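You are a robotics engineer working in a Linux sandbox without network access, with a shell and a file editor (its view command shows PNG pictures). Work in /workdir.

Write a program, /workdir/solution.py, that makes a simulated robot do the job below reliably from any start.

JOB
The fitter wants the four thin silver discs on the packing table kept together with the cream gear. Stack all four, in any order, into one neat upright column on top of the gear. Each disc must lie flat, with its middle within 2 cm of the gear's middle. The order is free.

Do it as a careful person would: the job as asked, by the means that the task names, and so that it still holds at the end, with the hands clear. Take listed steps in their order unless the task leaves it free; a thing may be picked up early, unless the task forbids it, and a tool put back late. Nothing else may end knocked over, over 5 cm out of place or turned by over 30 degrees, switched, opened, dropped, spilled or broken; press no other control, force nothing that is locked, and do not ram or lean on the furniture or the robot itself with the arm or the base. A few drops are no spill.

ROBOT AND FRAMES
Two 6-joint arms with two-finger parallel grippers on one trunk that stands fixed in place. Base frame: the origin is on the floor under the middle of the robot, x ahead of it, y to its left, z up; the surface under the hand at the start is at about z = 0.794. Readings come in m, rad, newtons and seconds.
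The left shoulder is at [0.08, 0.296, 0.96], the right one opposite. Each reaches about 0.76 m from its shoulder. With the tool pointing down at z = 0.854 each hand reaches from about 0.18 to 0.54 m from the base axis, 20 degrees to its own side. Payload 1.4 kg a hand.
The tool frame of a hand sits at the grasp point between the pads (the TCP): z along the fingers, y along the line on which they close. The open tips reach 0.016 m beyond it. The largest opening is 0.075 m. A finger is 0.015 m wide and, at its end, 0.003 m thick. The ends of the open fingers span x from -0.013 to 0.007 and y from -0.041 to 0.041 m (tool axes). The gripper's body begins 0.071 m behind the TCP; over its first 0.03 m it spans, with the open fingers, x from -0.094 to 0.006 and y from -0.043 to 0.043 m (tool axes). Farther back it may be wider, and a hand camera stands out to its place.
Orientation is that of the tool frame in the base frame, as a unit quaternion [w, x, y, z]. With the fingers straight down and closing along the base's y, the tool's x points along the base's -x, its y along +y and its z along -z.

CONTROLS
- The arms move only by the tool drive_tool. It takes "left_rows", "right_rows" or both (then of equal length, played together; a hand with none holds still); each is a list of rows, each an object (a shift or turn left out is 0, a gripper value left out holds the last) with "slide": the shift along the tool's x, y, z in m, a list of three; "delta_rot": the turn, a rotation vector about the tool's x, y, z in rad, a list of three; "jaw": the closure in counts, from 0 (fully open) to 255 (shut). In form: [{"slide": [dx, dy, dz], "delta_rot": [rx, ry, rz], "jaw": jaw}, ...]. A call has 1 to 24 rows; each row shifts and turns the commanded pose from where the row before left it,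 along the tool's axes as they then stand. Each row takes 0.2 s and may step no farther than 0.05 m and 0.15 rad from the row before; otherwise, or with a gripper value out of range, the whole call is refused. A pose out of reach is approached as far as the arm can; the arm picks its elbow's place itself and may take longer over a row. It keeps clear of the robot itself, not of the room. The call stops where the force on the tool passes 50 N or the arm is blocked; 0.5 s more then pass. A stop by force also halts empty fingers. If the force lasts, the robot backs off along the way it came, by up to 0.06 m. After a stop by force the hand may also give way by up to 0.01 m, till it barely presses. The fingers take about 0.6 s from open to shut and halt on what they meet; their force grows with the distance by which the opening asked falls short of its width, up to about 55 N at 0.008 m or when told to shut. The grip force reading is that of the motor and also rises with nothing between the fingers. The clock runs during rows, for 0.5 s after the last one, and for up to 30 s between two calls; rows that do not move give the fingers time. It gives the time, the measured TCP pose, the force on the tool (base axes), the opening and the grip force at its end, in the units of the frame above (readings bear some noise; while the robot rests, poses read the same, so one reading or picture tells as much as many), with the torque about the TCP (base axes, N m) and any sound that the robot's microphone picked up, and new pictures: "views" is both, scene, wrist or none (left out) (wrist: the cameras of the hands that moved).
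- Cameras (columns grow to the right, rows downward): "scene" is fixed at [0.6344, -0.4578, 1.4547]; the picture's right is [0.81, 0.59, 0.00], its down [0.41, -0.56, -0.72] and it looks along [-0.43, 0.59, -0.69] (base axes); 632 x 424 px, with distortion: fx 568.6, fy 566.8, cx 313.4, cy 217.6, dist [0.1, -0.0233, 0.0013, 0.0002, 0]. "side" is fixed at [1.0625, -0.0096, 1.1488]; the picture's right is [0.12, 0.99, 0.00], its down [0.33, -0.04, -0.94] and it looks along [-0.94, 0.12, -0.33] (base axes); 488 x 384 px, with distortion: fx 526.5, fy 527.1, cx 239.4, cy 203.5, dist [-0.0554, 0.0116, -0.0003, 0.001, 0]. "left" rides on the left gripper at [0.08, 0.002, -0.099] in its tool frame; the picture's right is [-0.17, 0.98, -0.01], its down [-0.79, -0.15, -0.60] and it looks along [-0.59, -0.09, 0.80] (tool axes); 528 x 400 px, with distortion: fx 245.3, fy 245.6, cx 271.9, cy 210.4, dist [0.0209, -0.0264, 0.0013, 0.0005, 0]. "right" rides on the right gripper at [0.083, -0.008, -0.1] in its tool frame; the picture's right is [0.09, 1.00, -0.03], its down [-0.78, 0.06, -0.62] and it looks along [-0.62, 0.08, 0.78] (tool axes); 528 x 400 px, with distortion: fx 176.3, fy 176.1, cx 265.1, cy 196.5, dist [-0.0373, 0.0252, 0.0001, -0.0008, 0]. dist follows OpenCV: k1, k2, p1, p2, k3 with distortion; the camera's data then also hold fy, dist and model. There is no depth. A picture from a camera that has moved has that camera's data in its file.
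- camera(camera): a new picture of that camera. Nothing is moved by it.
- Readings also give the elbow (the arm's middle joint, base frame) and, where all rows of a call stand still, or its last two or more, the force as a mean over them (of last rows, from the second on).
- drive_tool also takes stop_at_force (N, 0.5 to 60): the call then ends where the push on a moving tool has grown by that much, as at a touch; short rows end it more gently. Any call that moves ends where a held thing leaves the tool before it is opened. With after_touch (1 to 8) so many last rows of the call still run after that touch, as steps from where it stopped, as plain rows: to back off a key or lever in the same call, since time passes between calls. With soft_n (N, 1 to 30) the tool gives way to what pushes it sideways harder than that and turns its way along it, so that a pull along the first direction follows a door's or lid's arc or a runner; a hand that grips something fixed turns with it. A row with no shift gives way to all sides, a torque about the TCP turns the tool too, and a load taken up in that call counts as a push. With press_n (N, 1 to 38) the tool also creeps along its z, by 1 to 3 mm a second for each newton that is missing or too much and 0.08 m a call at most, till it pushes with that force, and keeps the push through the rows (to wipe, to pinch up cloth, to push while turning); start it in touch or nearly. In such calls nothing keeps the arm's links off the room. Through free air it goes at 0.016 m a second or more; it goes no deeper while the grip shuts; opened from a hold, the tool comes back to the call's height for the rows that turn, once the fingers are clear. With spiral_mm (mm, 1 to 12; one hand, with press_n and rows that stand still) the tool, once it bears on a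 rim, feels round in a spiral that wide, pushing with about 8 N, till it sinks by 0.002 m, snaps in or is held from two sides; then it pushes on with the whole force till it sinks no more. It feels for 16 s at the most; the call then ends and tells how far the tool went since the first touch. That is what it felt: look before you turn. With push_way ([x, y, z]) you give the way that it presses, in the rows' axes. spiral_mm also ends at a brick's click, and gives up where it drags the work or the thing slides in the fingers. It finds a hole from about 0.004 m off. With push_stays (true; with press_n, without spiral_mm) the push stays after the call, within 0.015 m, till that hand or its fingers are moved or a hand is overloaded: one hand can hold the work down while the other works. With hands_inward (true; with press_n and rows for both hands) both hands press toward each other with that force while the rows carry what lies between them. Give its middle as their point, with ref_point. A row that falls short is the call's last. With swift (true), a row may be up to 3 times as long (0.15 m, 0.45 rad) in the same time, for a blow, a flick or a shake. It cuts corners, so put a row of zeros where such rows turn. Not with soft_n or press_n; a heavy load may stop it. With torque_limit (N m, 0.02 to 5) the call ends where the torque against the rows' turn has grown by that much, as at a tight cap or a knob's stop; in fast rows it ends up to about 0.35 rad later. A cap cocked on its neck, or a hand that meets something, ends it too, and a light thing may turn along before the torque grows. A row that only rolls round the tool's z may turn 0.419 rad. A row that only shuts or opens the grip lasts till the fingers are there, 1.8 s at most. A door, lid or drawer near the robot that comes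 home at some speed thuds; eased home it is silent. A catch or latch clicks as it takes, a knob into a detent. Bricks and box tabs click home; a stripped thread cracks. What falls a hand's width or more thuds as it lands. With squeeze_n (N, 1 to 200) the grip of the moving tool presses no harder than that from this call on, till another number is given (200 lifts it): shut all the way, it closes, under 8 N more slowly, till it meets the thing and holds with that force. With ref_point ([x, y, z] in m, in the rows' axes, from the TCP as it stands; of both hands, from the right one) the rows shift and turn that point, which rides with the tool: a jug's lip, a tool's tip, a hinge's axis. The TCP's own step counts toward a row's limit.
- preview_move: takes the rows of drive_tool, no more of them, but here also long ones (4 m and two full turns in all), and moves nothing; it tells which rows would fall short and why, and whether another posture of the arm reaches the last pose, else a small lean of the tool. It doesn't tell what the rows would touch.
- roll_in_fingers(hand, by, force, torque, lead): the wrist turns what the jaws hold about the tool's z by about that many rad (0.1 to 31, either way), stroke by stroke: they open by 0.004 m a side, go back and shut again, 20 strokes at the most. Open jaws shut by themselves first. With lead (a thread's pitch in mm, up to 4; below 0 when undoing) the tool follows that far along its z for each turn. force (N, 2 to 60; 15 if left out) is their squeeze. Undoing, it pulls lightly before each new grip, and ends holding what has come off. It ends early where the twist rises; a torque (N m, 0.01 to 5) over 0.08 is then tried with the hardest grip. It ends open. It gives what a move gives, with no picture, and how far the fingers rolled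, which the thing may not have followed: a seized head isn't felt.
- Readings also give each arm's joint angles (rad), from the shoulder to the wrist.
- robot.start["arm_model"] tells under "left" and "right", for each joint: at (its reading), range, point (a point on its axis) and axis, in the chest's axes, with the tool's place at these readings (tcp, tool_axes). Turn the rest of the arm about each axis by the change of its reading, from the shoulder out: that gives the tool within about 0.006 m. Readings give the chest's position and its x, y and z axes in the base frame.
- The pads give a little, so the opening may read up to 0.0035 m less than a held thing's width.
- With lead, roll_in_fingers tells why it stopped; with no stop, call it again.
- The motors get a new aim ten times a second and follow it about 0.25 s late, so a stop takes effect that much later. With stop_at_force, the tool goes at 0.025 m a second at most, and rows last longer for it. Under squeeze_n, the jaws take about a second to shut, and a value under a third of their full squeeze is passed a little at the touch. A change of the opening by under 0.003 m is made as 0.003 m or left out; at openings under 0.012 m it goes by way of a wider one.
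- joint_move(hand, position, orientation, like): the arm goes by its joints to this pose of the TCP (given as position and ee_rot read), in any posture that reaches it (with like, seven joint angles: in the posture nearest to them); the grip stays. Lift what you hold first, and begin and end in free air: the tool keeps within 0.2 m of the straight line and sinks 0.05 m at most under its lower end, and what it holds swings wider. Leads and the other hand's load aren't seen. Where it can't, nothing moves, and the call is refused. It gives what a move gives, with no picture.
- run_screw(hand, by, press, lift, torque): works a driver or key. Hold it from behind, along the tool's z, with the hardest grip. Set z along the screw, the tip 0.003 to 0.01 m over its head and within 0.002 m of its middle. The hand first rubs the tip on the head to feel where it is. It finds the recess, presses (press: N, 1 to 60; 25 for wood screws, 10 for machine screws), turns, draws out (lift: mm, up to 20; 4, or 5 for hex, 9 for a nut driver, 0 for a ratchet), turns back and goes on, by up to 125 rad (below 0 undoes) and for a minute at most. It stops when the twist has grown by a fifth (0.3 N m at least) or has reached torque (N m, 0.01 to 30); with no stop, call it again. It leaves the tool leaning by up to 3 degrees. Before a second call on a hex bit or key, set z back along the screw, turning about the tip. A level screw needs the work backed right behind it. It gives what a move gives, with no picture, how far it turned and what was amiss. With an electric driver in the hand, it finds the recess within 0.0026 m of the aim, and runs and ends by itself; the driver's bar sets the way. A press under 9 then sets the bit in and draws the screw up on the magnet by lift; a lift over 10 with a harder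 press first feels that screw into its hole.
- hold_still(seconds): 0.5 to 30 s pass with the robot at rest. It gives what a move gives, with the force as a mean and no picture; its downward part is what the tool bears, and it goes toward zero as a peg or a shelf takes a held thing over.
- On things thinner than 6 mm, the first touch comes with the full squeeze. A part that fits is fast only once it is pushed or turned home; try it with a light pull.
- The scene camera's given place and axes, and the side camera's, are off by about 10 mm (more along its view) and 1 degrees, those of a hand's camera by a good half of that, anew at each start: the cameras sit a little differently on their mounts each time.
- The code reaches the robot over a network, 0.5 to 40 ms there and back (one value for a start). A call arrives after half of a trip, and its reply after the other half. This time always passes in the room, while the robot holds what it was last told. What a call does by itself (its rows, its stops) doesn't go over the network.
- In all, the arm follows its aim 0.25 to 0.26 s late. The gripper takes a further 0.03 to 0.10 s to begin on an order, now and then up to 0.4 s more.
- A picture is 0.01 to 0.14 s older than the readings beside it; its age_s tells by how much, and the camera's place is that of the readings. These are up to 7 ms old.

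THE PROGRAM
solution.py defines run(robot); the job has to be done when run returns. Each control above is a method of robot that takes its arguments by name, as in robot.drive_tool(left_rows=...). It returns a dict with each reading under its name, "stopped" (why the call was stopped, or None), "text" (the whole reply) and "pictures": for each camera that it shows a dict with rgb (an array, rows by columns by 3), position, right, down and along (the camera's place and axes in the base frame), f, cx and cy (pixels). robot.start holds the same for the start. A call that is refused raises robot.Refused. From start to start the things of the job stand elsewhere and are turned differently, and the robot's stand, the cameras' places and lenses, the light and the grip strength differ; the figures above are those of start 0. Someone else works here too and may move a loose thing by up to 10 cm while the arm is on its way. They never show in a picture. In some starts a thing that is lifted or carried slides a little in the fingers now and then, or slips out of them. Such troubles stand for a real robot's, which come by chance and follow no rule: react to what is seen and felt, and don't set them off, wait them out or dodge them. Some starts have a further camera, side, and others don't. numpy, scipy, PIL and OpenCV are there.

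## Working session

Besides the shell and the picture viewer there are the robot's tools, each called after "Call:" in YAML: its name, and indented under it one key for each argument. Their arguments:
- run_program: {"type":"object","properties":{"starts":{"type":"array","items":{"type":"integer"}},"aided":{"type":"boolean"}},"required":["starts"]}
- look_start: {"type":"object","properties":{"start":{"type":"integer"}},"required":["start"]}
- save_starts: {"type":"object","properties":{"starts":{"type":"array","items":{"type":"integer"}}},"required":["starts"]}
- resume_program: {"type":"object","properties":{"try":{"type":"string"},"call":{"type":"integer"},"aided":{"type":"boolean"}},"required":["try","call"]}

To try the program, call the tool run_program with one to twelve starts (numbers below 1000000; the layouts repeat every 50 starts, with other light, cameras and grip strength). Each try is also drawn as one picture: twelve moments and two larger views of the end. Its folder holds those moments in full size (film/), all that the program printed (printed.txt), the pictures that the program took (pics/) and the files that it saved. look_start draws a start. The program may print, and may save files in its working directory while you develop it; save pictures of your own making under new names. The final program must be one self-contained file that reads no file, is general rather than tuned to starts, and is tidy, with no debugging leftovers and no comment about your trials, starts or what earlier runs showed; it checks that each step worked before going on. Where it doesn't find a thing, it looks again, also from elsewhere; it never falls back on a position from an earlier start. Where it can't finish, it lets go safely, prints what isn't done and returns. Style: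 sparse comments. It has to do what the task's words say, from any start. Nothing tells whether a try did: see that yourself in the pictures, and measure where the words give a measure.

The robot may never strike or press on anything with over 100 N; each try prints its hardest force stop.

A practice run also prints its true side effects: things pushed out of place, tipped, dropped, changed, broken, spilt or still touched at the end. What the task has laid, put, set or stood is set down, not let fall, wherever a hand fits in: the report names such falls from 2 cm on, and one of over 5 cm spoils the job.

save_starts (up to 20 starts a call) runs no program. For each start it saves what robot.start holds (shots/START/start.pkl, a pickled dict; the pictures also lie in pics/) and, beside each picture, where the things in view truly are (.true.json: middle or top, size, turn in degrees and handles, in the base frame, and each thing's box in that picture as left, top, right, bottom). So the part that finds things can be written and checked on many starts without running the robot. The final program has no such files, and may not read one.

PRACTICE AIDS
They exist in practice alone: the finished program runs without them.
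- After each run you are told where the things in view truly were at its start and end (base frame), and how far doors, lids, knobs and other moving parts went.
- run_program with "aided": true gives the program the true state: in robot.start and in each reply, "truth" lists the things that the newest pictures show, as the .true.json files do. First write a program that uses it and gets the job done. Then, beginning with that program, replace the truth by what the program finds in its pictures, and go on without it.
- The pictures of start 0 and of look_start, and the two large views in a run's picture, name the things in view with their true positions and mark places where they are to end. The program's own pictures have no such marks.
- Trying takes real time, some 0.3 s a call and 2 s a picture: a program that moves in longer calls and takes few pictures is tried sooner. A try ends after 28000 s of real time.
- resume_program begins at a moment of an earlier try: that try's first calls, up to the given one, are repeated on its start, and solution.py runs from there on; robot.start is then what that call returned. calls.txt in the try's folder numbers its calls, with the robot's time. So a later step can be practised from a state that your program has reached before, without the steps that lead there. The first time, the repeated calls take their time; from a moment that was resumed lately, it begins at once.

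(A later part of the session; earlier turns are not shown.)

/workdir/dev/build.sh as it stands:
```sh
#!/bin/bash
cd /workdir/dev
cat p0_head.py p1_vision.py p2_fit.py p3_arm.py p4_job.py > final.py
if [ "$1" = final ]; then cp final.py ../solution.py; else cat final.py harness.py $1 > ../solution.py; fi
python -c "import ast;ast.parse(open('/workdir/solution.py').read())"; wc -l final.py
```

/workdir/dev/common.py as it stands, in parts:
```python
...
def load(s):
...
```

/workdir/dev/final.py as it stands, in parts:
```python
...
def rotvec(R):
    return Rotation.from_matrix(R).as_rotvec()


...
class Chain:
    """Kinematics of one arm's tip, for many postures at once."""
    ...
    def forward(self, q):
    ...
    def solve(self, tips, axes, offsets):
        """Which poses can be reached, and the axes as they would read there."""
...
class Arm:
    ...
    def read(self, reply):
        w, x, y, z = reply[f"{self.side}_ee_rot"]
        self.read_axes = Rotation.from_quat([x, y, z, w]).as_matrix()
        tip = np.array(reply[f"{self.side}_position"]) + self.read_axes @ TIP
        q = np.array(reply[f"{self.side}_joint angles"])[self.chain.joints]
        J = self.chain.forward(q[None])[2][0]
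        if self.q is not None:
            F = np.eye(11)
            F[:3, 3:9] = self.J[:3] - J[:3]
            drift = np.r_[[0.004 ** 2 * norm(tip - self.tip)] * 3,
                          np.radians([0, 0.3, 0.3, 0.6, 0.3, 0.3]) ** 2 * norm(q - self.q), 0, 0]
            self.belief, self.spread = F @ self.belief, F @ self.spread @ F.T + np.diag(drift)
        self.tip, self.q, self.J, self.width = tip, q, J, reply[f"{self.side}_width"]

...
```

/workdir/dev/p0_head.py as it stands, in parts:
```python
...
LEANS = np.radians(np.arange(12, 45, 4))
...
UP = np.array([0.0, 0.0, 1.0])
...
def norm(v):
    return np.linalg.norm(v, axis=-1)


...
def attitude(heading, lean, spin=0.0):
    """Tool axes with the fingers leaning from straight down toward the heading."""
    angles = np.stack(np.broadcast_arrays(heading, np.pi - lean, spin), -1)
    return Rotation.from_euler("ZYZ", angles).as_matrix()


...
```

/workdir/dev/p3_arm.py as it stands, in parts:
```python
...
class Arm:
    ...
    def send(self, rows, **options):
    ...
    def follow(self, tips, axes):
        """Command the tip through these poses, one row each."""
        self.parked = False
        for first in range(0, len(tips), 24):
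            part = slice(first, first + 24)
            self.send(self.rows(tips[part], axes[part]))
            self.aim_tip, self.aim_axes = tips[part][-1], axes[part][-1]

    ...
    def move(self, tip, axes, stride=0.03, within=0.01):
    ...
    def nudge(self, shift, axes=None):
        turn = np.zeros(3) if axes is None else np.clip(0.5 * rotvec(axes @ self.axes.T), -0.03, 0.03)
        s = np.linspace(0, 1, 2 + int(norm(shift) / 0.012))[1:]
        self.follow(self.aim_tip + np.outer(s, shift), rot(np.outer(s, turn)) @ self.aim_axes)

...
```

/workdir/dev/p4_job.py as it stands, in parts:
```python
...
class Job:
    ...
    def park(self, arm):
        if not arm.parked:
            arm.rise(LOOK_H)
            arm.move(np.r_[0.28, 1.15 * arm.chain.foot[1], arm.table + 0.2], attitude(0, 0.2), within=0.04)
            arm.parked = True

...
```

```bash
cd /workdir/dev && cat > trace.py <<'EOF'
import sys,pickle,numpy as np
from scipy.spatial.transform import Rotation as Rot
np.set_printoptions(precision=1,suppress=True,linewidth=200)
TIP=np.array([.006,0,.016])
def pose(r,h):
    q=r[h+'_ee_rot']; return np.array(r[h+'_position']),Rot.from_quat([q[1],q[2],q[3],q[0]]).as_matrix()
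def trace(run):
    start,calls=pickle.load(open(f'/workdir/runs/{run}/log.pkl','rb'))
    cmd={h:pose(start,h) for h in('left','right')};out=[]
    for i,(n,kw,r) in enumerate(calls,1):
        if n!='drive_tool' or isinstance(r,str): continue
        h='left' if 'left_rows' in kw else 'right'; p,R=cmd[h]
        for row in kw[h+'_rows']:
            p=p+R@np.array(row.get('slide',[0,0,0]));R=R@Rot.from_rotvec(row.get('delta_rot',[0,0,0])).as_matrix()
        m,M=pose(r,h);cmd[h]=(m,M) if r['stopped'] or any('out of reach' in k for k in r) else (p,R)
        out.append(dict(i=i,h=h,c=p+R@TIP,C=R,m=m+M@TIP,M=M,r=r,kw=kw,n=len(kw[h+'_rows'])))
    return out
if __name__=='__main__':
    T=trace(sys.argv[1]);a=list(map(int,sys.argv[2:]))
    for lo,hi in zip(a[::2],a[1::2]):
        S=[t for t in T if lo<=t['i']<=hi];o=min(S,key=lambda t:t['m'][2])['m'];t0=S[0]['r']['t']
        for t in S:
            r,h=t['r'],t['h'];print(t['i'],t['n'],'dt%.2f'%(r['t']-t0),'c',(t['c']-o)*1e3,'m',(t['m']-o)*1e3,'dR',np.degrees(Rot.from_matrix(t['M']@t['C'].T).as_rotvec()),'F',np.array(r[h+'_ft_force']),'w%.1f'%(r[h+'_width']*1e3));t0=r['t']
        print()
EOF
mv trace.py tr.py; python tr.py 008_start8 158 180 230 246 | sed 's/  */ /g'
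```

```text
158 1 dt0.00 c [10.9 -1.7 30.9] m [ 8.9 -2.7 33.5] dR [-0.1 0. -0.2] F [-5.9 1.1 0.3] w75.1
159 3 dt1.70 c [10.9 -1.7 30.9] m [10. -2.6 32.1] dR [-0.3 -0.2 -0.2] F [ 2.4 -0.4 0.3] w56.4
160 2 dt0.90 c [ 7.8 -1.5 18.5] m [ 8.6 -2.7 22.8] dR [-0.1 -0.2 -0.3] F [11.3 -2.2 0.7] w56.4
161 1 dt0.70 c [ 5.6 -1.3 10.4] m [0. 0. 0.] dR [ 0.3 1.3 -0.2] F [-1.3 1.6 -1. ] w56.4
162 1 dt0.70 c [ 8.7 -2.7 8.6] m [ 6.2 -1.9 5.1] dR [ 0.3 0.5 -0.3] F [ 7.6 -2.3 -0.5] w56.4
163 1 dt0.70 c [ 8. -3. 6.8] m [ 7.1 -2.2 3.9] dR [ 0.2 0.2 -0.2] F [13. -3.4 0. ] w56.4
164 1 dt0.80 c [ 8. -3. 5.] m [ 5.9 -2.2 1.3] dR [ 0.2 0.4 -0.3] F [-0.2 -0.2 0.4] w56.4
165 1 dt0.70 c [ 8. -3. 3.2] m [ 5.9 -2.6 1.4] dR [ 0.2 0.4 -0.3] F [1.6 0.1 0.2] w56.4
166 1 dt0.70 c [ 8. -3. 13.4] m [ 3.8 -2.3 1.2] dR [ 0.4 0.9 -0.3] F [ 2.4 -0.1 -0.8] w56.4
167 2 dt0.90 c [ 8. -3. 26.2] m [ 4.4 -2.5 13.8] dR [ 0.4 0.9 -0.3] F [ 2.5 -0.2 -2.7] w56.4
168 1 dt0.80 c [ 8.3 -2.9 20.6] m [ 6.3 -2.3 14.3] dR [ 0.3 0.7 -0. ] F [ 3.4 -2.5 -0.1] w56.4
169 1 dt0.80 c [ 7.6 -2.9 14.7] m [ 4.5 -3.1 6.2] dR [ 0.2 0.9 -0. ] F [14.9 -4.5 -1.4] w56.4
170 1 dt0.80 c [ 7.9 -2.5 12.5] m [ 4.2 -2.1 3.8] dR [0.3 1. 0.1] F [ 7.8 -2.8 -0.1] w56.4
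171 1 dt0.70 c [ 8.3 -2.7 11.4] m [ 4.1 -2.3 3.8] dR [0.3 1.1 0.2] F [ 6.1 -2. -0.7] w56.4
172 1 dt0.70 c [ 8.9 -2.7 10.3] m [ 5. -2.8 3.7] dR [0.3 1.1 0.2] F [ 5. -1.5 -1.2] w56.4
173 1 dt0.70 c [ 8.9 -2.7 9.2] m [ 4.9 -3.1 3.6] dR [0.3 1.1 0.2] F [-0.1 0.4 -1.2] w56.4
174 1 dt0.70 c [ 8.9 -2.7 8.2] m [ 5.4 -2.7 3.7] dR [0.3 0.9 0.2] F [-3.6 1.6 -1.2] w56.4
175 1 dt0.80 c [ 8.9 -2.7 7.1] m [ 6.1 -2.6 4. ] dR [0.1 0.8 0.3] F [ 3.4 -1.4 -0.3] w56.4
176 1 dt0.70 c [ 8.9 -2.7 5.9] m [ 6. -2.7 3.7] dR [0.1 0.8 0.3] F [-6.1 2.7 -1. ] w56.4
177 1 dt0.70 c [ 8.9 -2.7 4.8] m [ 6.5 -2.7 3.9] dR [0.2 0.7 0.3] F [-5.9 2.3 -0.4] w56.4
178 1 dt0.70 c [ 8.9 -2.7 15.5] m [ 5.2 -2.1 7. ] dR [0.3 1.1 0.3] F [-4.2 0.6 -1.5] w56.4
179 3 dt3.10 c [ 8.9 -2.7 15.5] m [ 6.2 -3. 8.9] dR [0.2 0.7 0.1] F [-0.4 -0.2 -1.5] w0.0
180 1 dt0.80 c [ 8.9 -2.7 15.5] m [ 6.2 -3. 8.9] dR [0.2 0.7 0.1] F [ 0.5 -0.1 -0.9] w0.0

230 1 dt0.00 c [0.7 1.9 7.3] m [ 0.8 0.5 14.7] dR [-0.3 -0.4 -0.1] F [-2.1 0.2 1.4] w38.1
231 1 dt0.70 c [0.4 2.1 4.8] m [ 0.5 0.3 11.3] dR [-0.3 -0.4 -0.1] F [-1.6 -0.1 1.4] w38.1
232 1 dt0.70 c [0.3 2.4 3. ] m [ 1.2 1.2 10.5] dR [-0.4 -0.7 -0.1] F [ 2.4 -1.1 2.3] w38.1
233 1 dt0.70 c [-0.3 2.2 1.2] m [-1.2 1.6 4.8] dR [-0.2 -0. -0. ] F [-2.5 0.7 0.8] w38.1
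234 1 dt0.80 c [ 0.7 1.6 -0.6] m [-0.1 0.8 4.9] dR [-0.3 -0.1 0. ] F [-2.8 0.8 1.2] w38.1
235 1 dt0.70 c [ 1. 1.6 -2.4] m [0.6 0.4 3.6] dR [-0.3 0. 0. ] F [-0.9 0.3 2.3] w38.1
236 1 dt0.70 c [ 0.9 1.9 -4.2] m [1.8 0.3 2.1] dR [-0.4 -0.3 0.1] F [ 0.2 -0.4 1.3] w38.1
237 1 dt0.70 c [-0. 2.2 -6. ] m [ 1.4 -0.1 1. ] dR [-0.5 -0.6 0.1] F [-0.3 0.2 1.1] w38.1
238 1 dt0.70 c [-0.6 2.7 -7.8] m [3. 0.1 1.2] dR [-0.7 -1.1 0.1] F [ 4.5 -2. 2. ] w38.1
239 1 dt0.70 c [-2.2 3.1 -9.6] m [ 2.9 -0.2 0.8] dR [-0.9 -1.5 0.1] F [-3.2 1.3 1.4] w38.1
240 1 dt0.70 c [ -2.2 3.1 -11.4] m [ 3. -0.3 0.8] dR [-0.9 -1.5 0.1] F [ 0.2 -1.1 2.6] w38.1
241 1 dt0.80 c [ -2.2 3.1 -13.2] m [ 3.1 -0.6 0.9] dR [-0.9 -1.6 0.1] F [0.5 0.1 3.9] w38.1
242 1 dt0.70 c [-2.2 3.1 -3. ] m [ 2.3 -1.1 1.2] dR [-0.8 -1.5 0.1] F [-0.5 -0.1 0.6] w38.1
243 3 dt1.30 c [-2.2 3.1 -3. ] m [0. 0. 0.] dR [-0.6 -0.9 0.2] F [-0.6 0.4 0.6] w45.1
244 4 dt1.30 c [-2.2 3.1 43.3] m [-5.4 2.4 33.2] dR [ 0.2 1.1 -0. ] F [-0.9 -0.2 -2.3] w45.1
245 2 dt0.90 c [-2.2 3.1 56.1] m [-5.9 2.4 45.6] dR [ 0.2 1.3 -0. ] F [-0.9 0.1 -4.3] w45.1
246 3 dt1.40 c [-2.2 3.1 56.1] m [-6. 2.5 46.2] dR [ 0.2 1.3 -0. ] F [ 0.2 -0.5 -2.1] w75.1
```

```bash
cd /workdir/runs && for r in 008_start8 008_start1 008_start2 008_start22; do echo $r; grep -E "drag|pic tip" $r/dev.txt | cut -c1-200 | sed 's/  */ /g' | head -20; done
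```

```text
008_start8
[250 241.3] drag right disc(0.752,-0.423 s0.47 d0.01) 
[262 259.2] pic tip [ 0.7338 -0.4232 0.8457] aim-tip [ 2.8 1.2 -5.5] [0.744, -0.422, 0.79] 0
[278 271.1] pic tip [ 0.7441 -0.425 0.8047] aim-tip [ -4.4 4.4 -17.7] [0.749, -0.423, 0.79] 0
[280 272.8] pic tip [ 0.7316 -0.422 0.8051] aim-tip [-11.6 4.9 -18.1] [0.737, -0.419, 0.79] 0
[282 274.4] pic tip [ 0.7121 -0.4173 0.8047] aim-tip [-11.8 3.7 -17.8] [0.718, -0.413, 0.79] 0
[284 276.1] pic tip [ 0.6923 -0.4123 0.8044] aim-tip [-11.7 2.3 -17.5] [0.699, -0.407, 0.79] 0
[286 277.7] pic tip [ 0.6732 -0.4086 0.8041] aim-tip [-12.3 2. -17.1] [0.68, -0.403, 0.79] 0
[288 279.4] pic tip [ 0.6535 -0.4046 0.8042] aim-tip [-12.3 1.6 -17.2] [0.66, -0.399, 0.79] 0
008_start1
[194 188.7] drag right disc(0.691,-0.005 s0.66 d0.01) 
[206 207.4] pic tip [ 0.689 -0.0142 0.836 ] aim-tip [-2.5 6.1 -4.1] [0.696, -0.003, 0.794] 0
[223 220.3] pic tip [ 0.699 -0.0099 0.7984] aim-tip [ -8.8 5.6 -14.7] [0.697, -0.002, 0.794] 0
[225 221.9] pic tip [ 0.6887 -0.0137 0.7985] aim-tip [-16.6 1. -14.8] [0.687, -0.005, 0.794] 0
[227 223.6] pic tip [ 0.6701 -0.0207 0.7982] aim-tip [-16.1 -0.5 -14.4] [0.668, -0.011, 0.794] 0
[229 225.2] pic tip [ 0.6513 -0.0283 0.798 ] aim-tip [-15.4 -1.4 -14.2] [0.649, -0.018, 0.794] 0
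[231 226.9] pic tip [ 0.6328 -0.0366 0.7977] aim-tip [-15. -1.5 -14. ] [0.631, -0.026, 0.794] 0
[233 228.6] pic tip [ 0.6149 -0.0443 0.7976] aim-tip [-15.2 -2.3 -13.8] [0.613, -0.034, 0.794] 0
008_start2
[201 197.8] drag left disc(0.697,0.036 s0.53 d0.01) 
[212 214.9] pic tip [0.684 0.0403 0.8516] aim-tip [ -2.5 0.2 -10.5] [0.697, 0.042, 0.8] 0
[228 226.8] pic tip [0.6962 0.0358 0.8148] aim-tip [ -4.6 1.7 -17.1] [0.697, 0.042, 0.8] 0
[230 228.5] pic tip [0.6843 0.0402 0.8151] aim-tip [-11.1 4.9 -17.4] [0.686, 0.047, 0.8] 0
[232 230.2] pic tip [0.6657 0.0481 0.815 ] aim-tip [-11. 4.7 -17.3] [0.67, 0.055, 0.8] 0
[234 231.8] pic tip [0.6484 0.0567 0.8146] aim-tip [-12.2 3.8 -16.9] [0.654, 0.063, 0.8] 0
[236 233.5] pic tip [0.6311 0.0647 0.8146] aim-tip [-13.4 3.5 -16.9] [0.638, 0.07, 0.8] 0
[238 235.1] pic tip [0.6124 0.0726 0.8141] aim-tip [-13.1 3.3 -16.4] [0.62, 0.077, 0.8] 0
008_start22
[317 322.0] drag right disc(0.754,-0.489 s0.55 d0.01) 
[328 339.9] pic tip [ 0.7408 -0.481 0.8377] aim-tip [-0.6 3.1 -9.3] [0.75, -0.481, 0.786] 0
[346 353.8] pic tip [ 0.7499 -0.4819 0.8024] aim-tip [ -6.1 5.1 -22.9] [0.754, -0.482, 0.786] 0
[348 355.5] pic tip [ 0.7382 -0.4787 0.8027] aim-tip [-13.7 7.1 -23.2] [0.743, -0.479, 0.786] 0
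[350 357.2] pic tip [ 0.7193 -0.4727 0.8023] aim-tip [-14.1 6.4 -22.8] [0.724, -0.472, 0.786] 0
[352 358.9] pic tip [ 0.7002 -0.4674 0.802 ] aim-tip [-14.3 6.3 -22.5] [0.706, -0.465, 0.786] 0
[354 360.6] pic tip [ 0.681 -0.4609 0.8017] aim-tip [-14.4 5.1 -22.2] [0.687, -0.459, 0.786] 0
[356 362.3] pic tip [ 0.6626 -0.4558 0.8015] aim-tip [-15.3 5.3 -22. ] [0.669, -0.453, 0.786] 0
```

```bash
cd /workdir/runs && for r in 008_start1 008_start22 008_start15 008_start3 008_start2; do echo $r; grep -E "stance|lowered|grip 0 " $r/dev.txt | grep -B3 "grip 0 -> 0.00\|grip 0 -> 0.0 " | cut -c1-200 | sed 's/  */ /g; s/roterr.*//' | head -14; done
```

```text
008_start1
[158 150.7] grip 0 -> 0.0391 tip-tgt [-1. 0. 1.4]
[161 153.6] stance head-16 lean28
[185 173.2] lowered {'feel': True} level-goal -1.4 tip-goal [ 6.5 -2.1 -1.4] level-table 26.9 
[199 197.9] grip 0 -> 0.0 tip-tgt [-68.6 -32.1 57.3]
--
[240 239.9] stance head25 lean36
[259 257.3] lowered {'feel': True} level-goal 0.7 tip-goal [ 0.8 -0.4 0.7] level-table 0.7 
[275 269.3] lowered {'feel': False} level-goal 1.3 tip-goal [-1. -0.4 1.4] level-table 3.3 
[276 272.8] grip 0 -> 0.0009 tip-tgt [-2.3 -0.7 3.9]
--
[392 385.8] stance head-15 lean28
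[413 405.1] lowered {'feel': True} level-goal 2.0 tip-goal [-0.7 0. 2.6] level-table 2.0 
[429 416.9] lowered {'feel': False} level-goal 0.6 tip-goal [-0.6 -0.6 3.1] level-table 4.0 
[430 420.5] grip 0 -> 0.0 tip-tgt [-2.2 -0.1 7.8]
008_start22
[ 6 11.4] stance head-48 lean12
[ 29 32.2] lowered {'feel': True} level-goal -1.8 tip-goal [ 0.5 -0. -1.2] level-table -1.8 
[ 34 36.1] lowered {'feel': False} level-goal 0.3 tip-goal [-0.7 0.7 0.3] level-table -0.1 
[ 35 39.9] grip 0 -> 0.0 tip-tgt [-3.9 4.5 -0.6]
--
[151 153.2] stance head-37 lean12
[168 169.2] lowered {'feel': True} level-goal 0.6 tip-goal [ 0.7 -1. 4.4] level-table 0.6 
[179 177.4] lowered {'feel': False} level-goal 2.1 tip-goal [0.1 0.6 5.9] level-table 4.0 
[180 181.3] grip 0 -> 0.0 tip-tgt [-3.7 2.6 8.6]
[188 190.5] stance head-37 lean12
[206 207.4] lowered {'feel': True} level-goal 0.4 tip-goal [-1.4 1.3 0.7] level-table 0.4 
[216 215.2] lowered {'feel': False} level-goal 3.4 tip-goal [-2. 2.2 3. ] level-table 5.1 
[217 218.8] grip 0 -> 0.0 tip-tgt [-4.2 3.2 8.2]
[225 227.8] stance head-37 lean12
008_start15
[105 106.3] stance head-48 lean36
[127 126.0] lowered {'feel': True} level-goal 4.9 tip-goal [0.5 1.1 4.2] level-table 4.9 
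[143 138.0] lowered {'feel': False} level-goal 2.2 tip-goal [-1.2 1.6 0.8] level-table 8.3 
[144 141.3] grip 0 -> 0.0 tip-tgt [-1.2 0.9 11.3]
[153 151.4] stance head-48 lean36
[172 168.7] lowered {'feel': True} level-goal 1.2 tip-goal [ 0.6 -0.1 5. ] level-table 1.2 
[178 173.3] lowered {'feel': False} level-goal -2.1 tip-goal [-0.4 0.6 -2.1] level-table 0.4 
[179 176.4] grip 0 -> 0.0 tip-tgt [ 1.6 -1. 4.6]
008_start3
[217 211.3] stance head-54 lean32
[240 232.2] lowered {'feel': True} level-goal -0.9 tip-goal [ 0.3 0.4 -0.7] level-table -0.9 
[247 238.0] lowered {'feel': False} level-goal -0.7 tip-goal [ 0.5 0.7 -0.7] level-table -0.3 
[248 241.5] grip 0 -> 0.0 tip-tgt [-0.4 -0.2 5.6]
008_start2
[177 171.6] grip 0 -> 0.0387 tip-tgt [-2.1 0.4 -0.8]
[180 174.2] stance head-42 lean20
[193 186.4] lowered {'feel': True} level-goal -0.1 tip-goal [ 2.7 -3.4 15.5] level-table 33.2 
[206 206.4] grip 0 -> 0.0 tip-tgt [-67.8 27.5 56.1]
--
[245 246.6] stance head-22 lean32
[265 264.1] lowered {'feel': True} level-goal 3.6 tip-goal [-0.8 1. 4. ] level-table 3.6 
[279 274.3] lowered {'feel': False} level-goal 1.0 tip-goal [ 0.8 -0.3 3.5] level-table 5.8 
[280 277.8] grip 0 -> 0.0 tip-tgt [ 0.1 0.7 11.3]
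```

```bash
cd /workdir/dev && cat > plot.py <<'EOF'
from tr import *
import cv2
# usage: plot.py run lo hi [run lo hi ...]
a=sys.argv[1:];ims=[]
for run,lo,hi in zip(a[::3],a[1::3],a[2::3]):
    S=[t for t in trace(run) if int(lo)<=t['i']<=int(hi)];o=min(S,key=lambda t:t['m'][2])['m']
    foot=np.array([.06,.3 if S[0]['h']=='left' else -.3]);u=o[:2]-foot;rr=np.linalg.norm(u);u/=rr
    im=np.full((330,800,3),255,np.uint8);dx=780/len(S)
    def line(v,y0,k,col):
        P=np.c_[10+dx*np.arange(len(v)),y0-k*np.array(v)].astype(np.int32);cv2.polylines(im,[P],False,col,1,cv2.LINE_AA)
        for p in P: cv2.circle(im,tuple(p.tolist()),2,col,-1)
    for y in range(0,330,25): im[y]=225
    im[150]=150;im[275]=150
    line([(t['c'][2]-o[2])*1e3 for t in S],150,5,(255,120,0));line([(t['m'][2]-o[2])*1e3 for t in S],150,5,(0,0,255))
    line([(t['c']-o)[:2]@u*1e3 for t in S],275,5,(255,120,0));line([(t['m']-o)[:2]@u*1e3 for t in S],275,5,(0,0,255))
    line([np.array(t['r'][t['h']+'_ft_force'])[:2]@u for t in S],275,2.5,(0,170,0))
    line([t['r'][t['h']+'_ft_force'][2] for t in S],75,5,(0,170,0))
    line([t['r'][t['h']+'_width']*1e3 for t in S],50,.5,(0,0,0))
    cv2.putText(im,f'{run} {lo} r={rr:.2f}',(300,12),0,.45,(0,0,0));ims.append(im)
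if len(ims)%2: ims.append(ims[0]*0)
cv2.imwrite('m.png',np.vstack([np.hstack(ims[i:i+2]) for i in range(0,len(ims),2)]))
EOF
python plot.py 008_start1 400 430 008_start22 14 35 008_start22 158 180 008_start22 195 217 008_start15 112 144 008_start15 160 179 008_start3 226 248 008_start2 252 280
```

```text
(no output)
```

View /workdir/dev/m.png

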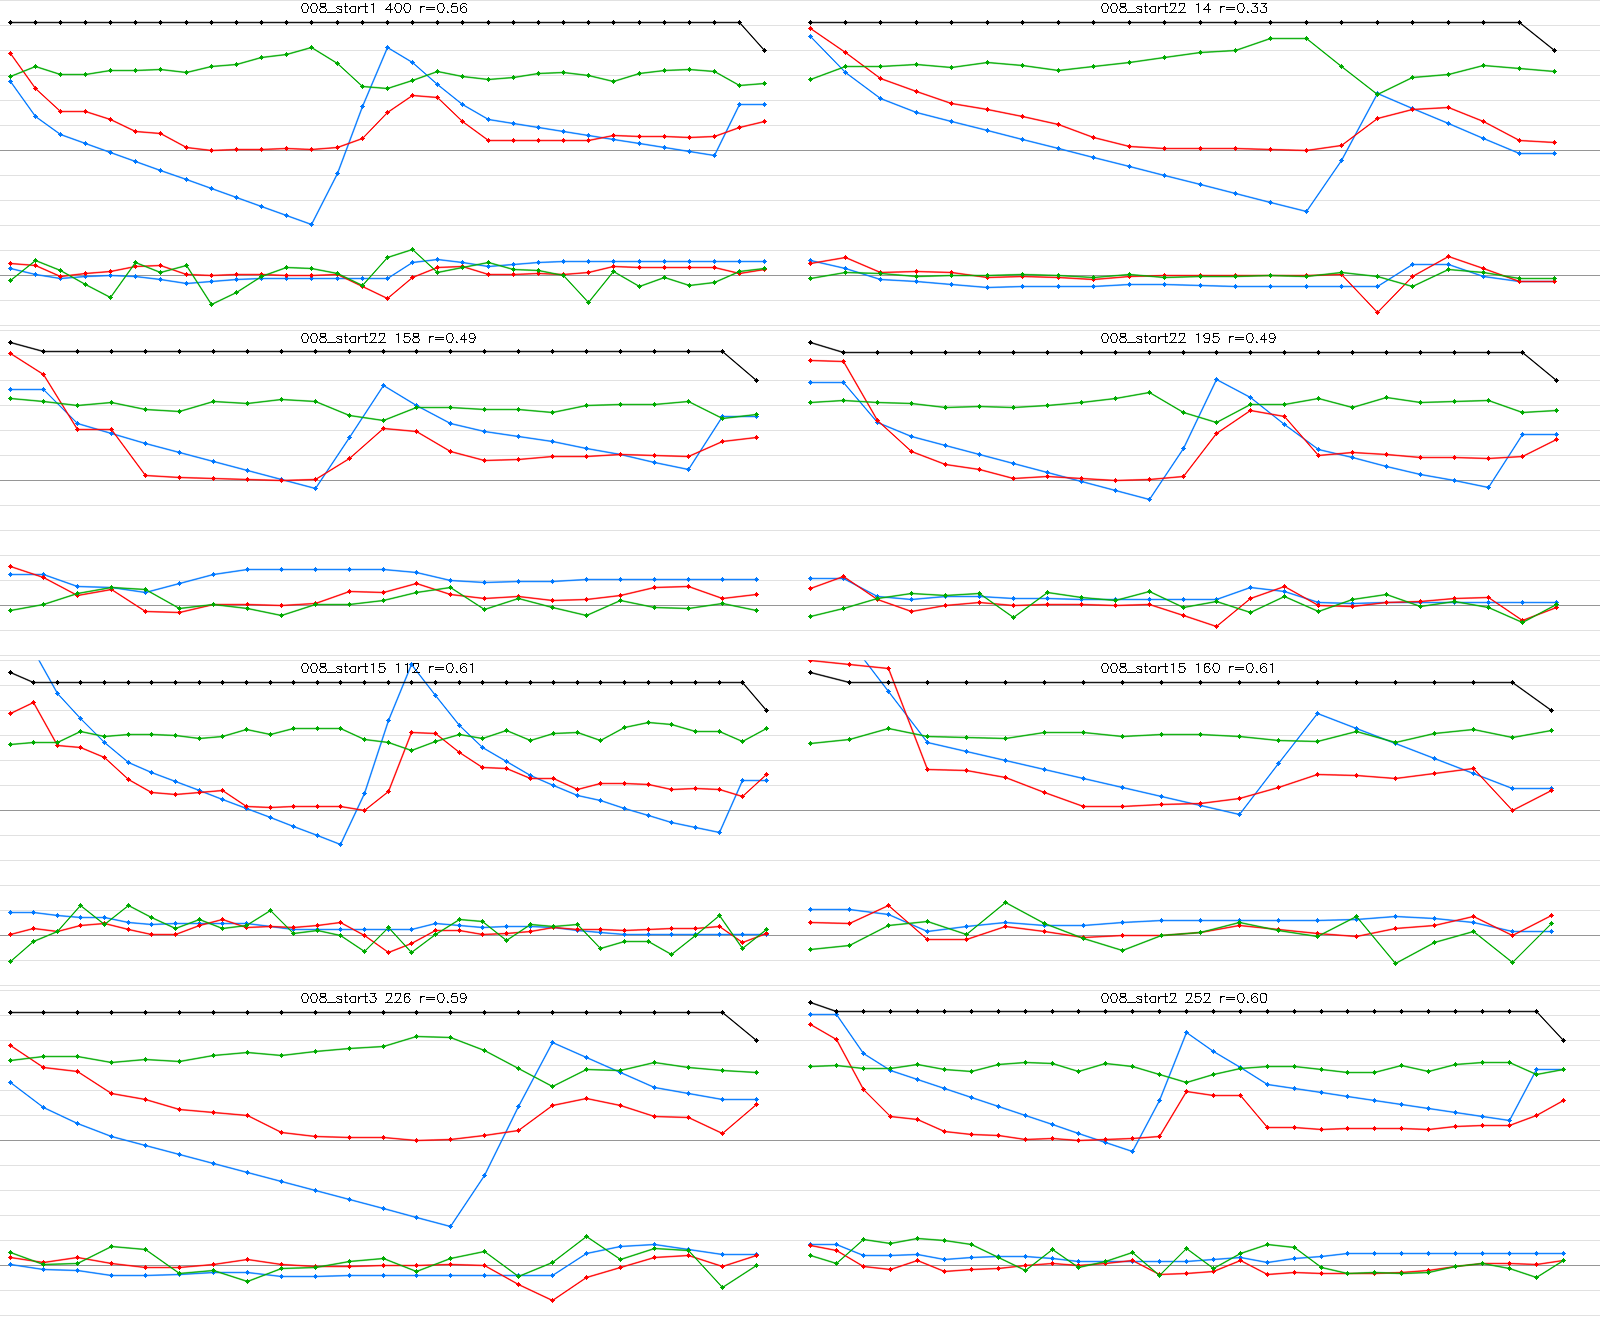

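```bash
cd /workdir/dev && cat > e5.py <<'EOF'
def _run(robot):
    j=Job(robot); a=j.arms[0]; j.park(j.arms[1])
    A=attitude(np.radians(-48),np.radians(36))
    a.move(np.array([.465,-.158,.87]),A)
    def burst(n):
        for i in range(n): robot.camera(camera='left'); _time.sleep(0.015)
    a.nudge(-0.012*UP); a.nudge(-0.008*UP)
    burst(24)
    for i in range(12): a.send([{}])
    burst(8)
    for n,step,reps in ((1,0.002,14),(4,0.002,14),(4,0.004,8),(2,0.003,10)):
        a.nudge((0.85-a.tip[2]+0.012)*UP); a.send([{}]*10)
        for i in range(reps):
            s=np.linspace(0,1,n+1)[1:]
            a.follow(a.aim_tip-np.outer(s,step*UP),np.array([a.aim_axes]*n))
EOF
./build.sh e5.py
```

```text
903 final.py
```

Call:
run_program:
  starts: [15]
  aided: true

```text
start 15: the program ran to its end; ended at 83 s after 102 calls; force stops 0; side effects: none; picture: runs/009_start15/film.png
truly, at the start (base frame, m): tension disc middle [0.416, 0.187, 0.797], turned -8.0 degrees; nylon change gear middle [0.561, 0.117, 0.806], turned 123.0 degrees; tension disc middle [0.439, -0.232, 0.797], turned 88.0 degrees; tension disc middle [0.484, 0.121, 0.797], turned 80.0 degrees; tension disc middle [0.465, -0.158, 0.797], turned 34.0 degrees; wax ring middle [0.657, 0.039, 0.803], turned -86.0 degrees
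truly, at the end (base frame, m): tension disc middle [0.416, 0.187, 0.797], turned -8.0 degrees; nylon change gear middle [0.561, 0.117, 0.806], turned 123.0 degrees; tension disc middle [0.439, -0.232, 0.797], turned 88.0 degrees; tension disc middle [0.484, 0.121, 0.797], turned 80.0 degrees; tension disc middle [0.465, -0.158, 0.797], turned 34.0 degrees; wax ring middle [0.657, 0.039, 0.803], turned -86.0 degrees
```

```bash
cd /workdir/dev && python - <<'EOF'
from tr import *
import cv2
start,calls=pickle.load(open('/workdir/runs/009_start15/log.pkl','rb'))
ref=None
for i,(n,kw,r) in enumerate(calls,1):
    if n=='camera':
        p=r['pictures']['left'];g=cv2.cvtColor(p['rgb'],cv2.COLOR_RGB2GRAY)
        if ref is None:
            ref=g;p0=np.array(p['position']);t=min([t for t in r['truth'] if 'disc' in t['name']],key=lambda t:abs(t['centre'][1]+.158));b=t['box'];print(r['text'][:100],b)
            b=b['left'] if isinstance(b,dict) else b
            pt=np.float32([[(b[0]+b[2])/2,(b[1]+b[3])/2]])
        q=cv2.calcOpticalFlowPyrLK(ref,g,pt,None,winSize=(41,41))[0]
        print(i,r['taken'],p.get('age_s'),(q-pt)[0],(np.array(p['position'])-p0)*1e3)
EOF
python tr.py 009_start15 28 41 | sed 's/  */ /g'; python plot.py 009_start15 49 64 009_start15 65 80 009_start15 81 90 009_start15 91 102
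```

```text
29 1 dt0.00 c [ 1.1 0.6 -7.9] m [0. 0. 0.] dR [-0.3 -0.1 -0.5] F [ 0.5 -0.1 2. ] w75.0
30 1 dt0.70 c [ 1.1 0.6 -7.9] m [0. 0. 0.] dR [-0.3 -0.1 -0.5] F [-0.5 -0.3 1.4] w75.0
31 1 dt0.80 c [ 1.1 0.6 -7.9] m [0. 0. 0.] dR [-0.3 -0.1 -0.5] F [ 0.7 -0.7 1.3] w75.0
32 1 dt0.70 c [ 1.1 0.6 -7.9] m [0. 0. 0.] dR [-0.3 -0.1 -0.5] F [1.2 0.2 2.1] w75.0
33 1 dt0.70 c [ 1.1 0.6 -7.9] m [0. 0. 0.] dR [-0.3 -0.1 -0.5] F [ 0.2 -1.1 1.9] w75.0
34 1 dt0.70 c [ 1.1 0.6 -7.9] m [0. 0. 0.] dR [-0.3 -0.1 -0.5] F [1. 0. 2.] w75.0
35 1 dt0.80 c [ 1.1 0.6 -7.9] m [0. 0. 0.] dR [-0.3 -0.1 -0.5] F [ 1.2 -0.7 1.4] w75.0
36 1 dt0.70 c [ 1.1 0.6 -7.9] m [0. 0. 0.] dR [-0.3 -0.1 -0.5] F [ 0.7 -0.2 1.7] w75.0
37 1 dt0.70 c [ 1.1 0.6 -7.9] m [0. 0. 0.] dR [-0.3 -0.1 -0.5] F [ 1.1 -1.5 1.5] w75.0
38 1 dt0.80 c [ 1.1 0.6 -7.9] m [0. 0. 0.] dR [-0.3 -0.1 -0.5] F [ 0.6 -0.2 1. ] w75.0
39 1 dt0.70 c [ 1.1 0.6 -7.9] m [0. 0. 0.] dR [-0.3 -0.1 -0.5] F [ 1. -0.7 0.9] w75.0
40 1 dt0.70 c [ 1.1 0.6 -7.9] m [0. 0. 0.] dR [-0.3 -0.1 -0.5] F [-0.7 -0.5 1.4] w75.0
Traceback (most recent call last):
  File "<stdin>", line 9, in <module>
KeyError: 'box'
```

View /workdir/dev/m.png

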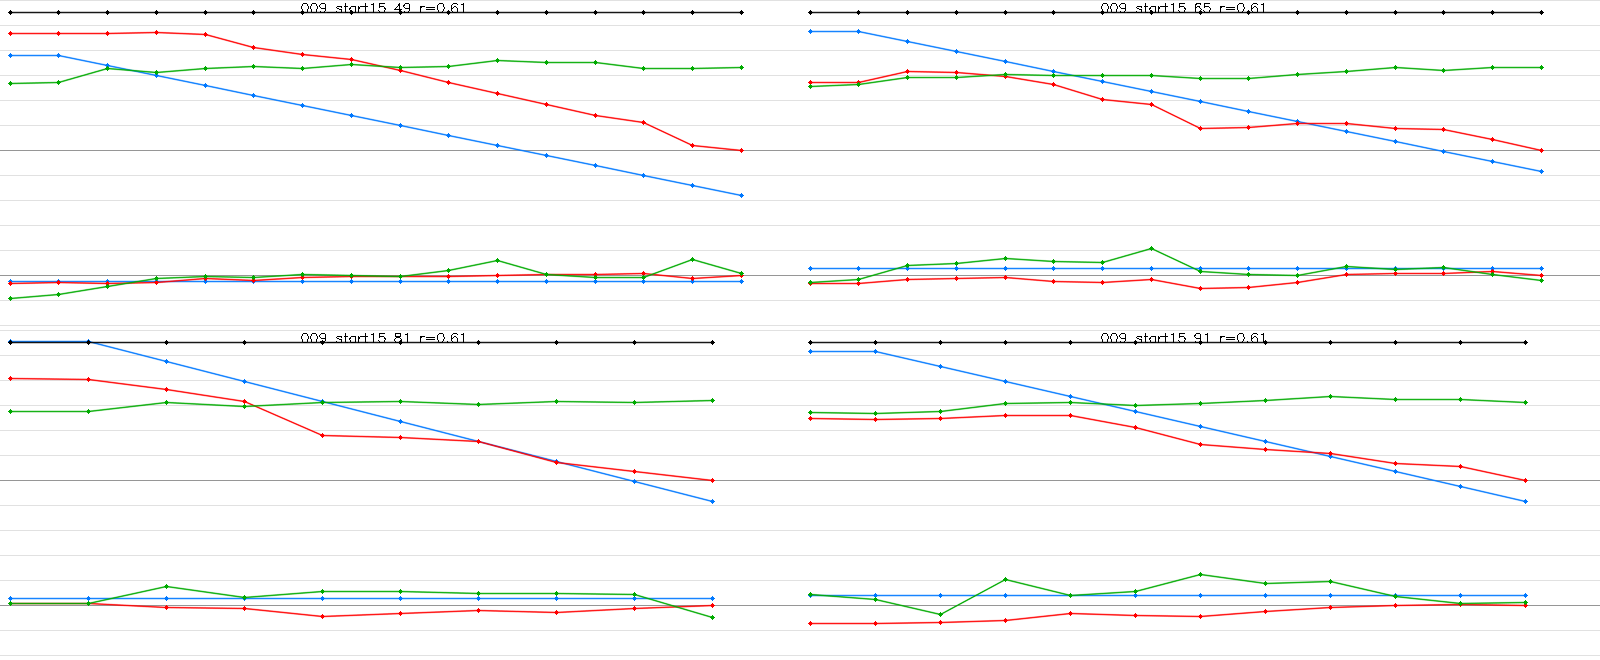

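```bash
cd /workdir/dev && cat > jp.py <<'EOF'
from tr import *
import cv2
exec(open('final.py').read())
def ik(ch,p,R,q):
    q=q.copy()
    for _ in range(8):
        t,M,J=ch.forward(q[None]);q=q+np.linalg.solve(J[0],np.r_[p-t[0],rotvec(R@M[0].T)])
    return q
def jt(run,lo=0,hi=9999):
    start,_=pickle.load(open(f'/workdir/runs/{run}/log.pkl','rb'));ch={h:Chain(start,h) for h in('left','right')}
    S=[t for t in trace(run) if lo<=t['i']<=hi]
    for t in S:
        c=ch[t['h']];q=np.array(t['r'][t['h']+'_joint angles'])[c.joints]
        t['q']=ik(c,t['m'],t['M'],q);t['qc']=ik(c,t['c'],t['C'],q);t['qr']=q
        J=c.forward(q[None])[2][0];F=np.array(t['r'][t['h']+'_ft_force']);t['J']=J
        t['tau']=J.T@np.r_[F,t['r'][t['h']+'_moment']-np.cross(t['M']@TIP,F)]
    return S
if __name__=='__main__':
  a=sys.argv[1:];ims=[]
  for run,lo,hi in zip(a[::3],a[1::3],a[2::3]):
    S=jt(run,int(lo),int(hi));im=np.full((640,800,3),255,np.uint8);dx=780/len(S)
    def line(v,y0,k,col):
        P=np.c_[10+dx*np.arange(len(v)),y0-k*np.array(v)].astype(np.int32);cv2.polylines(im,[P],False,col,1,cv2.LINE_AA)
        for p in P: cv2.circle(im,tuple(p.tolist()),2,col,-1)
    for y in range(0,640,30): im[y]=230
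    for k,j in enumerate((1,2,3)):
        o=np.median([t['q'][j] for t in S]);y=120+210*k;im[y]=150
        line([t['qc'][j]-o for t in S],y,3000,(255,120,0));line([t['q'][j]-o for t in S],y,3000,(0,0,255));line([-t['tau'][j] for t in S],y,3000/(80 if j<3 else 10),(0,170,0))
    cv2.putText(im,f'{run} {lo}',(300,12),0,.45,(0,0,0));ims.append(im)
  cv2.imwrite('m.png',np.vstack([np.hstack(ims[i:i+2]) for i in range(0,len(ims),2)]))
EOF
python jp.py 009_start15 49 80 009_start15 81 102 008_start15 112 144 008_start15 161 179
```

```text
(no output)
```

View /workdir/dev/m.png

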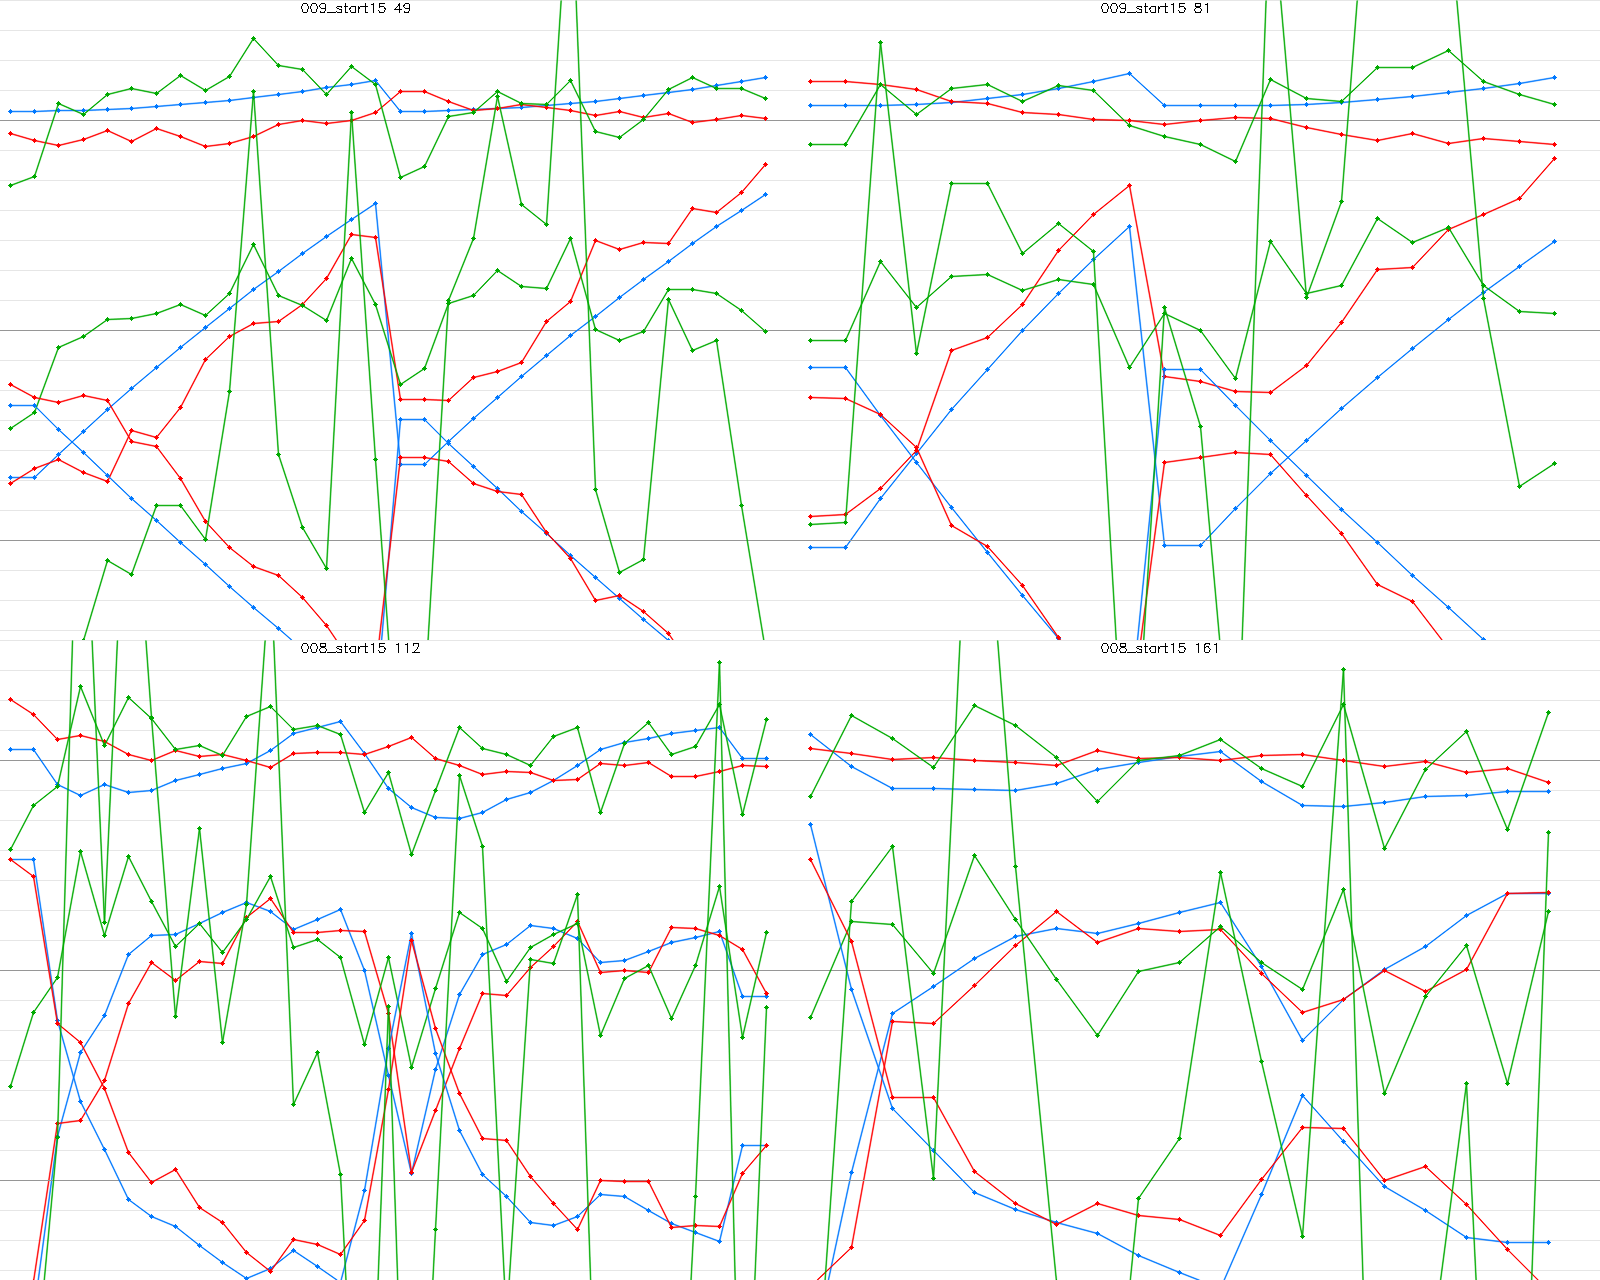

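```bash
cd /workdir/dev && python - <<'EOF'
from jp import *
R=[];G=[]
for run in ['006_start0']+['008_start%d'%i for i in (1,2,3,8,15,22)]:
    S=jt(run)
    for a,b,c in zip(S,S[1:],S[2:]):
        if not a['h']==b['h']==c['h']: continue
        dc=c['c']-b['c'];dm=c['m']-b['m']
        if -0.009<dc[2]<-0.0015 and b['c'][2]<a['c'][2]-0.001 and b['m'][2]<a['m'][2]-0.001 and c['m'][2]>0.805:
            R.append([c['q'][2],(dm[2]-dc[2])*1e3,norm(dm[:2]-dc[:2])*1e3,norm(c['r'][c['h']+'_ft_force'][:2])])
        if 'jaw' in c['kw'][c['h']+'_rows'][0] and c['m'][2]>0.81: G.append([c['q'][2],dm[2]*1e3,norm(dm[:2])*1e3,norm(c['r'][c['h']+'_ft_force'][:2])])
for A in (np.array(R),np.array(G)):
  for lo,hi in ((.5,.8),(.8,.95),(.95,1.1),(1.1,1.25),(1.25,1.4),(1.4,1.7),(1.7,3)):
    k=A[(A[:,0]>lo)&(A[:,0]<=hi)]
    if len(k): print(lo,hi,len(k),'dz',np.percentile(k[:,1],[0,10,50,90,100]),'xy',np.percentile(k[:,2],[50,90]),'F',np.percentile(k[:,3],[50,90]))
  print()
start,_=pickle.load(open('/workdir/runs/006_start0/log.pkl','rb'));ch=Chain(start,'left')
np.set_printoptions(precision=2)
for r in np.arange(.36,.66,.04):
    print(round(r,2),np.array([ik(ch,np.array([.06+r,.3,.8]),attitude(0,l),np.array([0,.7,1.5,.6,1.57,0]))[2] if ch.solve(np.array([.06+r,.3,.8]),attitude(0,l),np.zeros(6))[0][0] else np.nan for l in LEANS]))
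EOF
```

```text
0.5 0.8 19 dz [-8.1 -4.5  1.6  4.6  8.6] xy [1.2 2.6] F [ 5.1 12. ]
0.8 0.95 34 dz [-7.9 -1.4  1.2  2.9  6.8] xy [0.9 2.1] F [ 4.1 10.5]
0.95 1.1 43 dz [-3.7 -2.   0.7  2.1  4.7] xy [0.6 1.7] F [ 5.9 12.4]
1.1 1.25 54 dz [-3.1 -1.2  1.1  2.1  6.5] xy [0.7 1.6] F [4.9 8.4]
1.25 1.4 52 dz [-5.3 -1.4  0.5  1.7  1.9] xy [0.6 1.1] F [4.7 8.7]
1.4 1.7 23 dz [-1.3 -1.   0.3  1.6  2. ] xy [0.7 1.4] F [1.7 5.1]
1.7 3 35 dz [-3.8 -1.3  0.   2.1  5.1] xy [0.9 1.5] F [1.5 3.7]

0.5 0.8 34 dz [-7.7 -3.   0.2  4.1  6.8] xy [0.5 1.5] F [2.7 7.1]
0.8 0.95 17 dz [-3.2 -2.4  0.1  2.1  8.1] xy [0.6 2.1] F [2.3 5. ]
0.95 1.1 22 dz [-7.  -2.9  0.1  1.7  3.7] xy [0.5 2.6] F [1.7 6.1]
1.1 1.25 21 dz [-4.2 -1.8  0.4  2.8  3.3] xy [0.8 2.1] F [1.3 3.9]
1.25 1.4 13 dz [-3.9 -2.  -0.1  0.4  2.2] xy [0.5 1.9] F [1.4 2.9]
1.4 1.7 15 dz [-3.5 -2.5 -1.1  1.   2.1] xy [0.7 2.2] F [1.5 3.5]
1.7 3 20 dz [-3.8 -2.9 -0.2  1.1  1.5] xy [0.6 3. ] F [0.9 2.4]

0.36 [1.89 1.98 2.07 2.16 2.24 2.32 2.41 2.48 2.56]
0.4 [1.67 1.78 1.87 1.97 2.06 2.15 2.23 2.31 2.39]
0.44 [1.43 1.55 1.66 1.76 1.86 1.96 2.05 2.13 2.22]
0.48 [1.12 1.27 1.41 1.53 1.64 1.75 1.85 1.94 2.03]
0.52 [ nan 0.91 1.1  1.25 1.39 1.51 1.63 1.73 1.82]
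0.56 [ nan  nan  nan 0.87 1.07 1.23 1.37 1.49 1.59]
0.6 [ nan  nan  nan  nan  nan 0.83 1.03 1.19 1.33]
0.64 [ nan  nan  nan  nan  nan  nan  nan 0.77 0.98]
```

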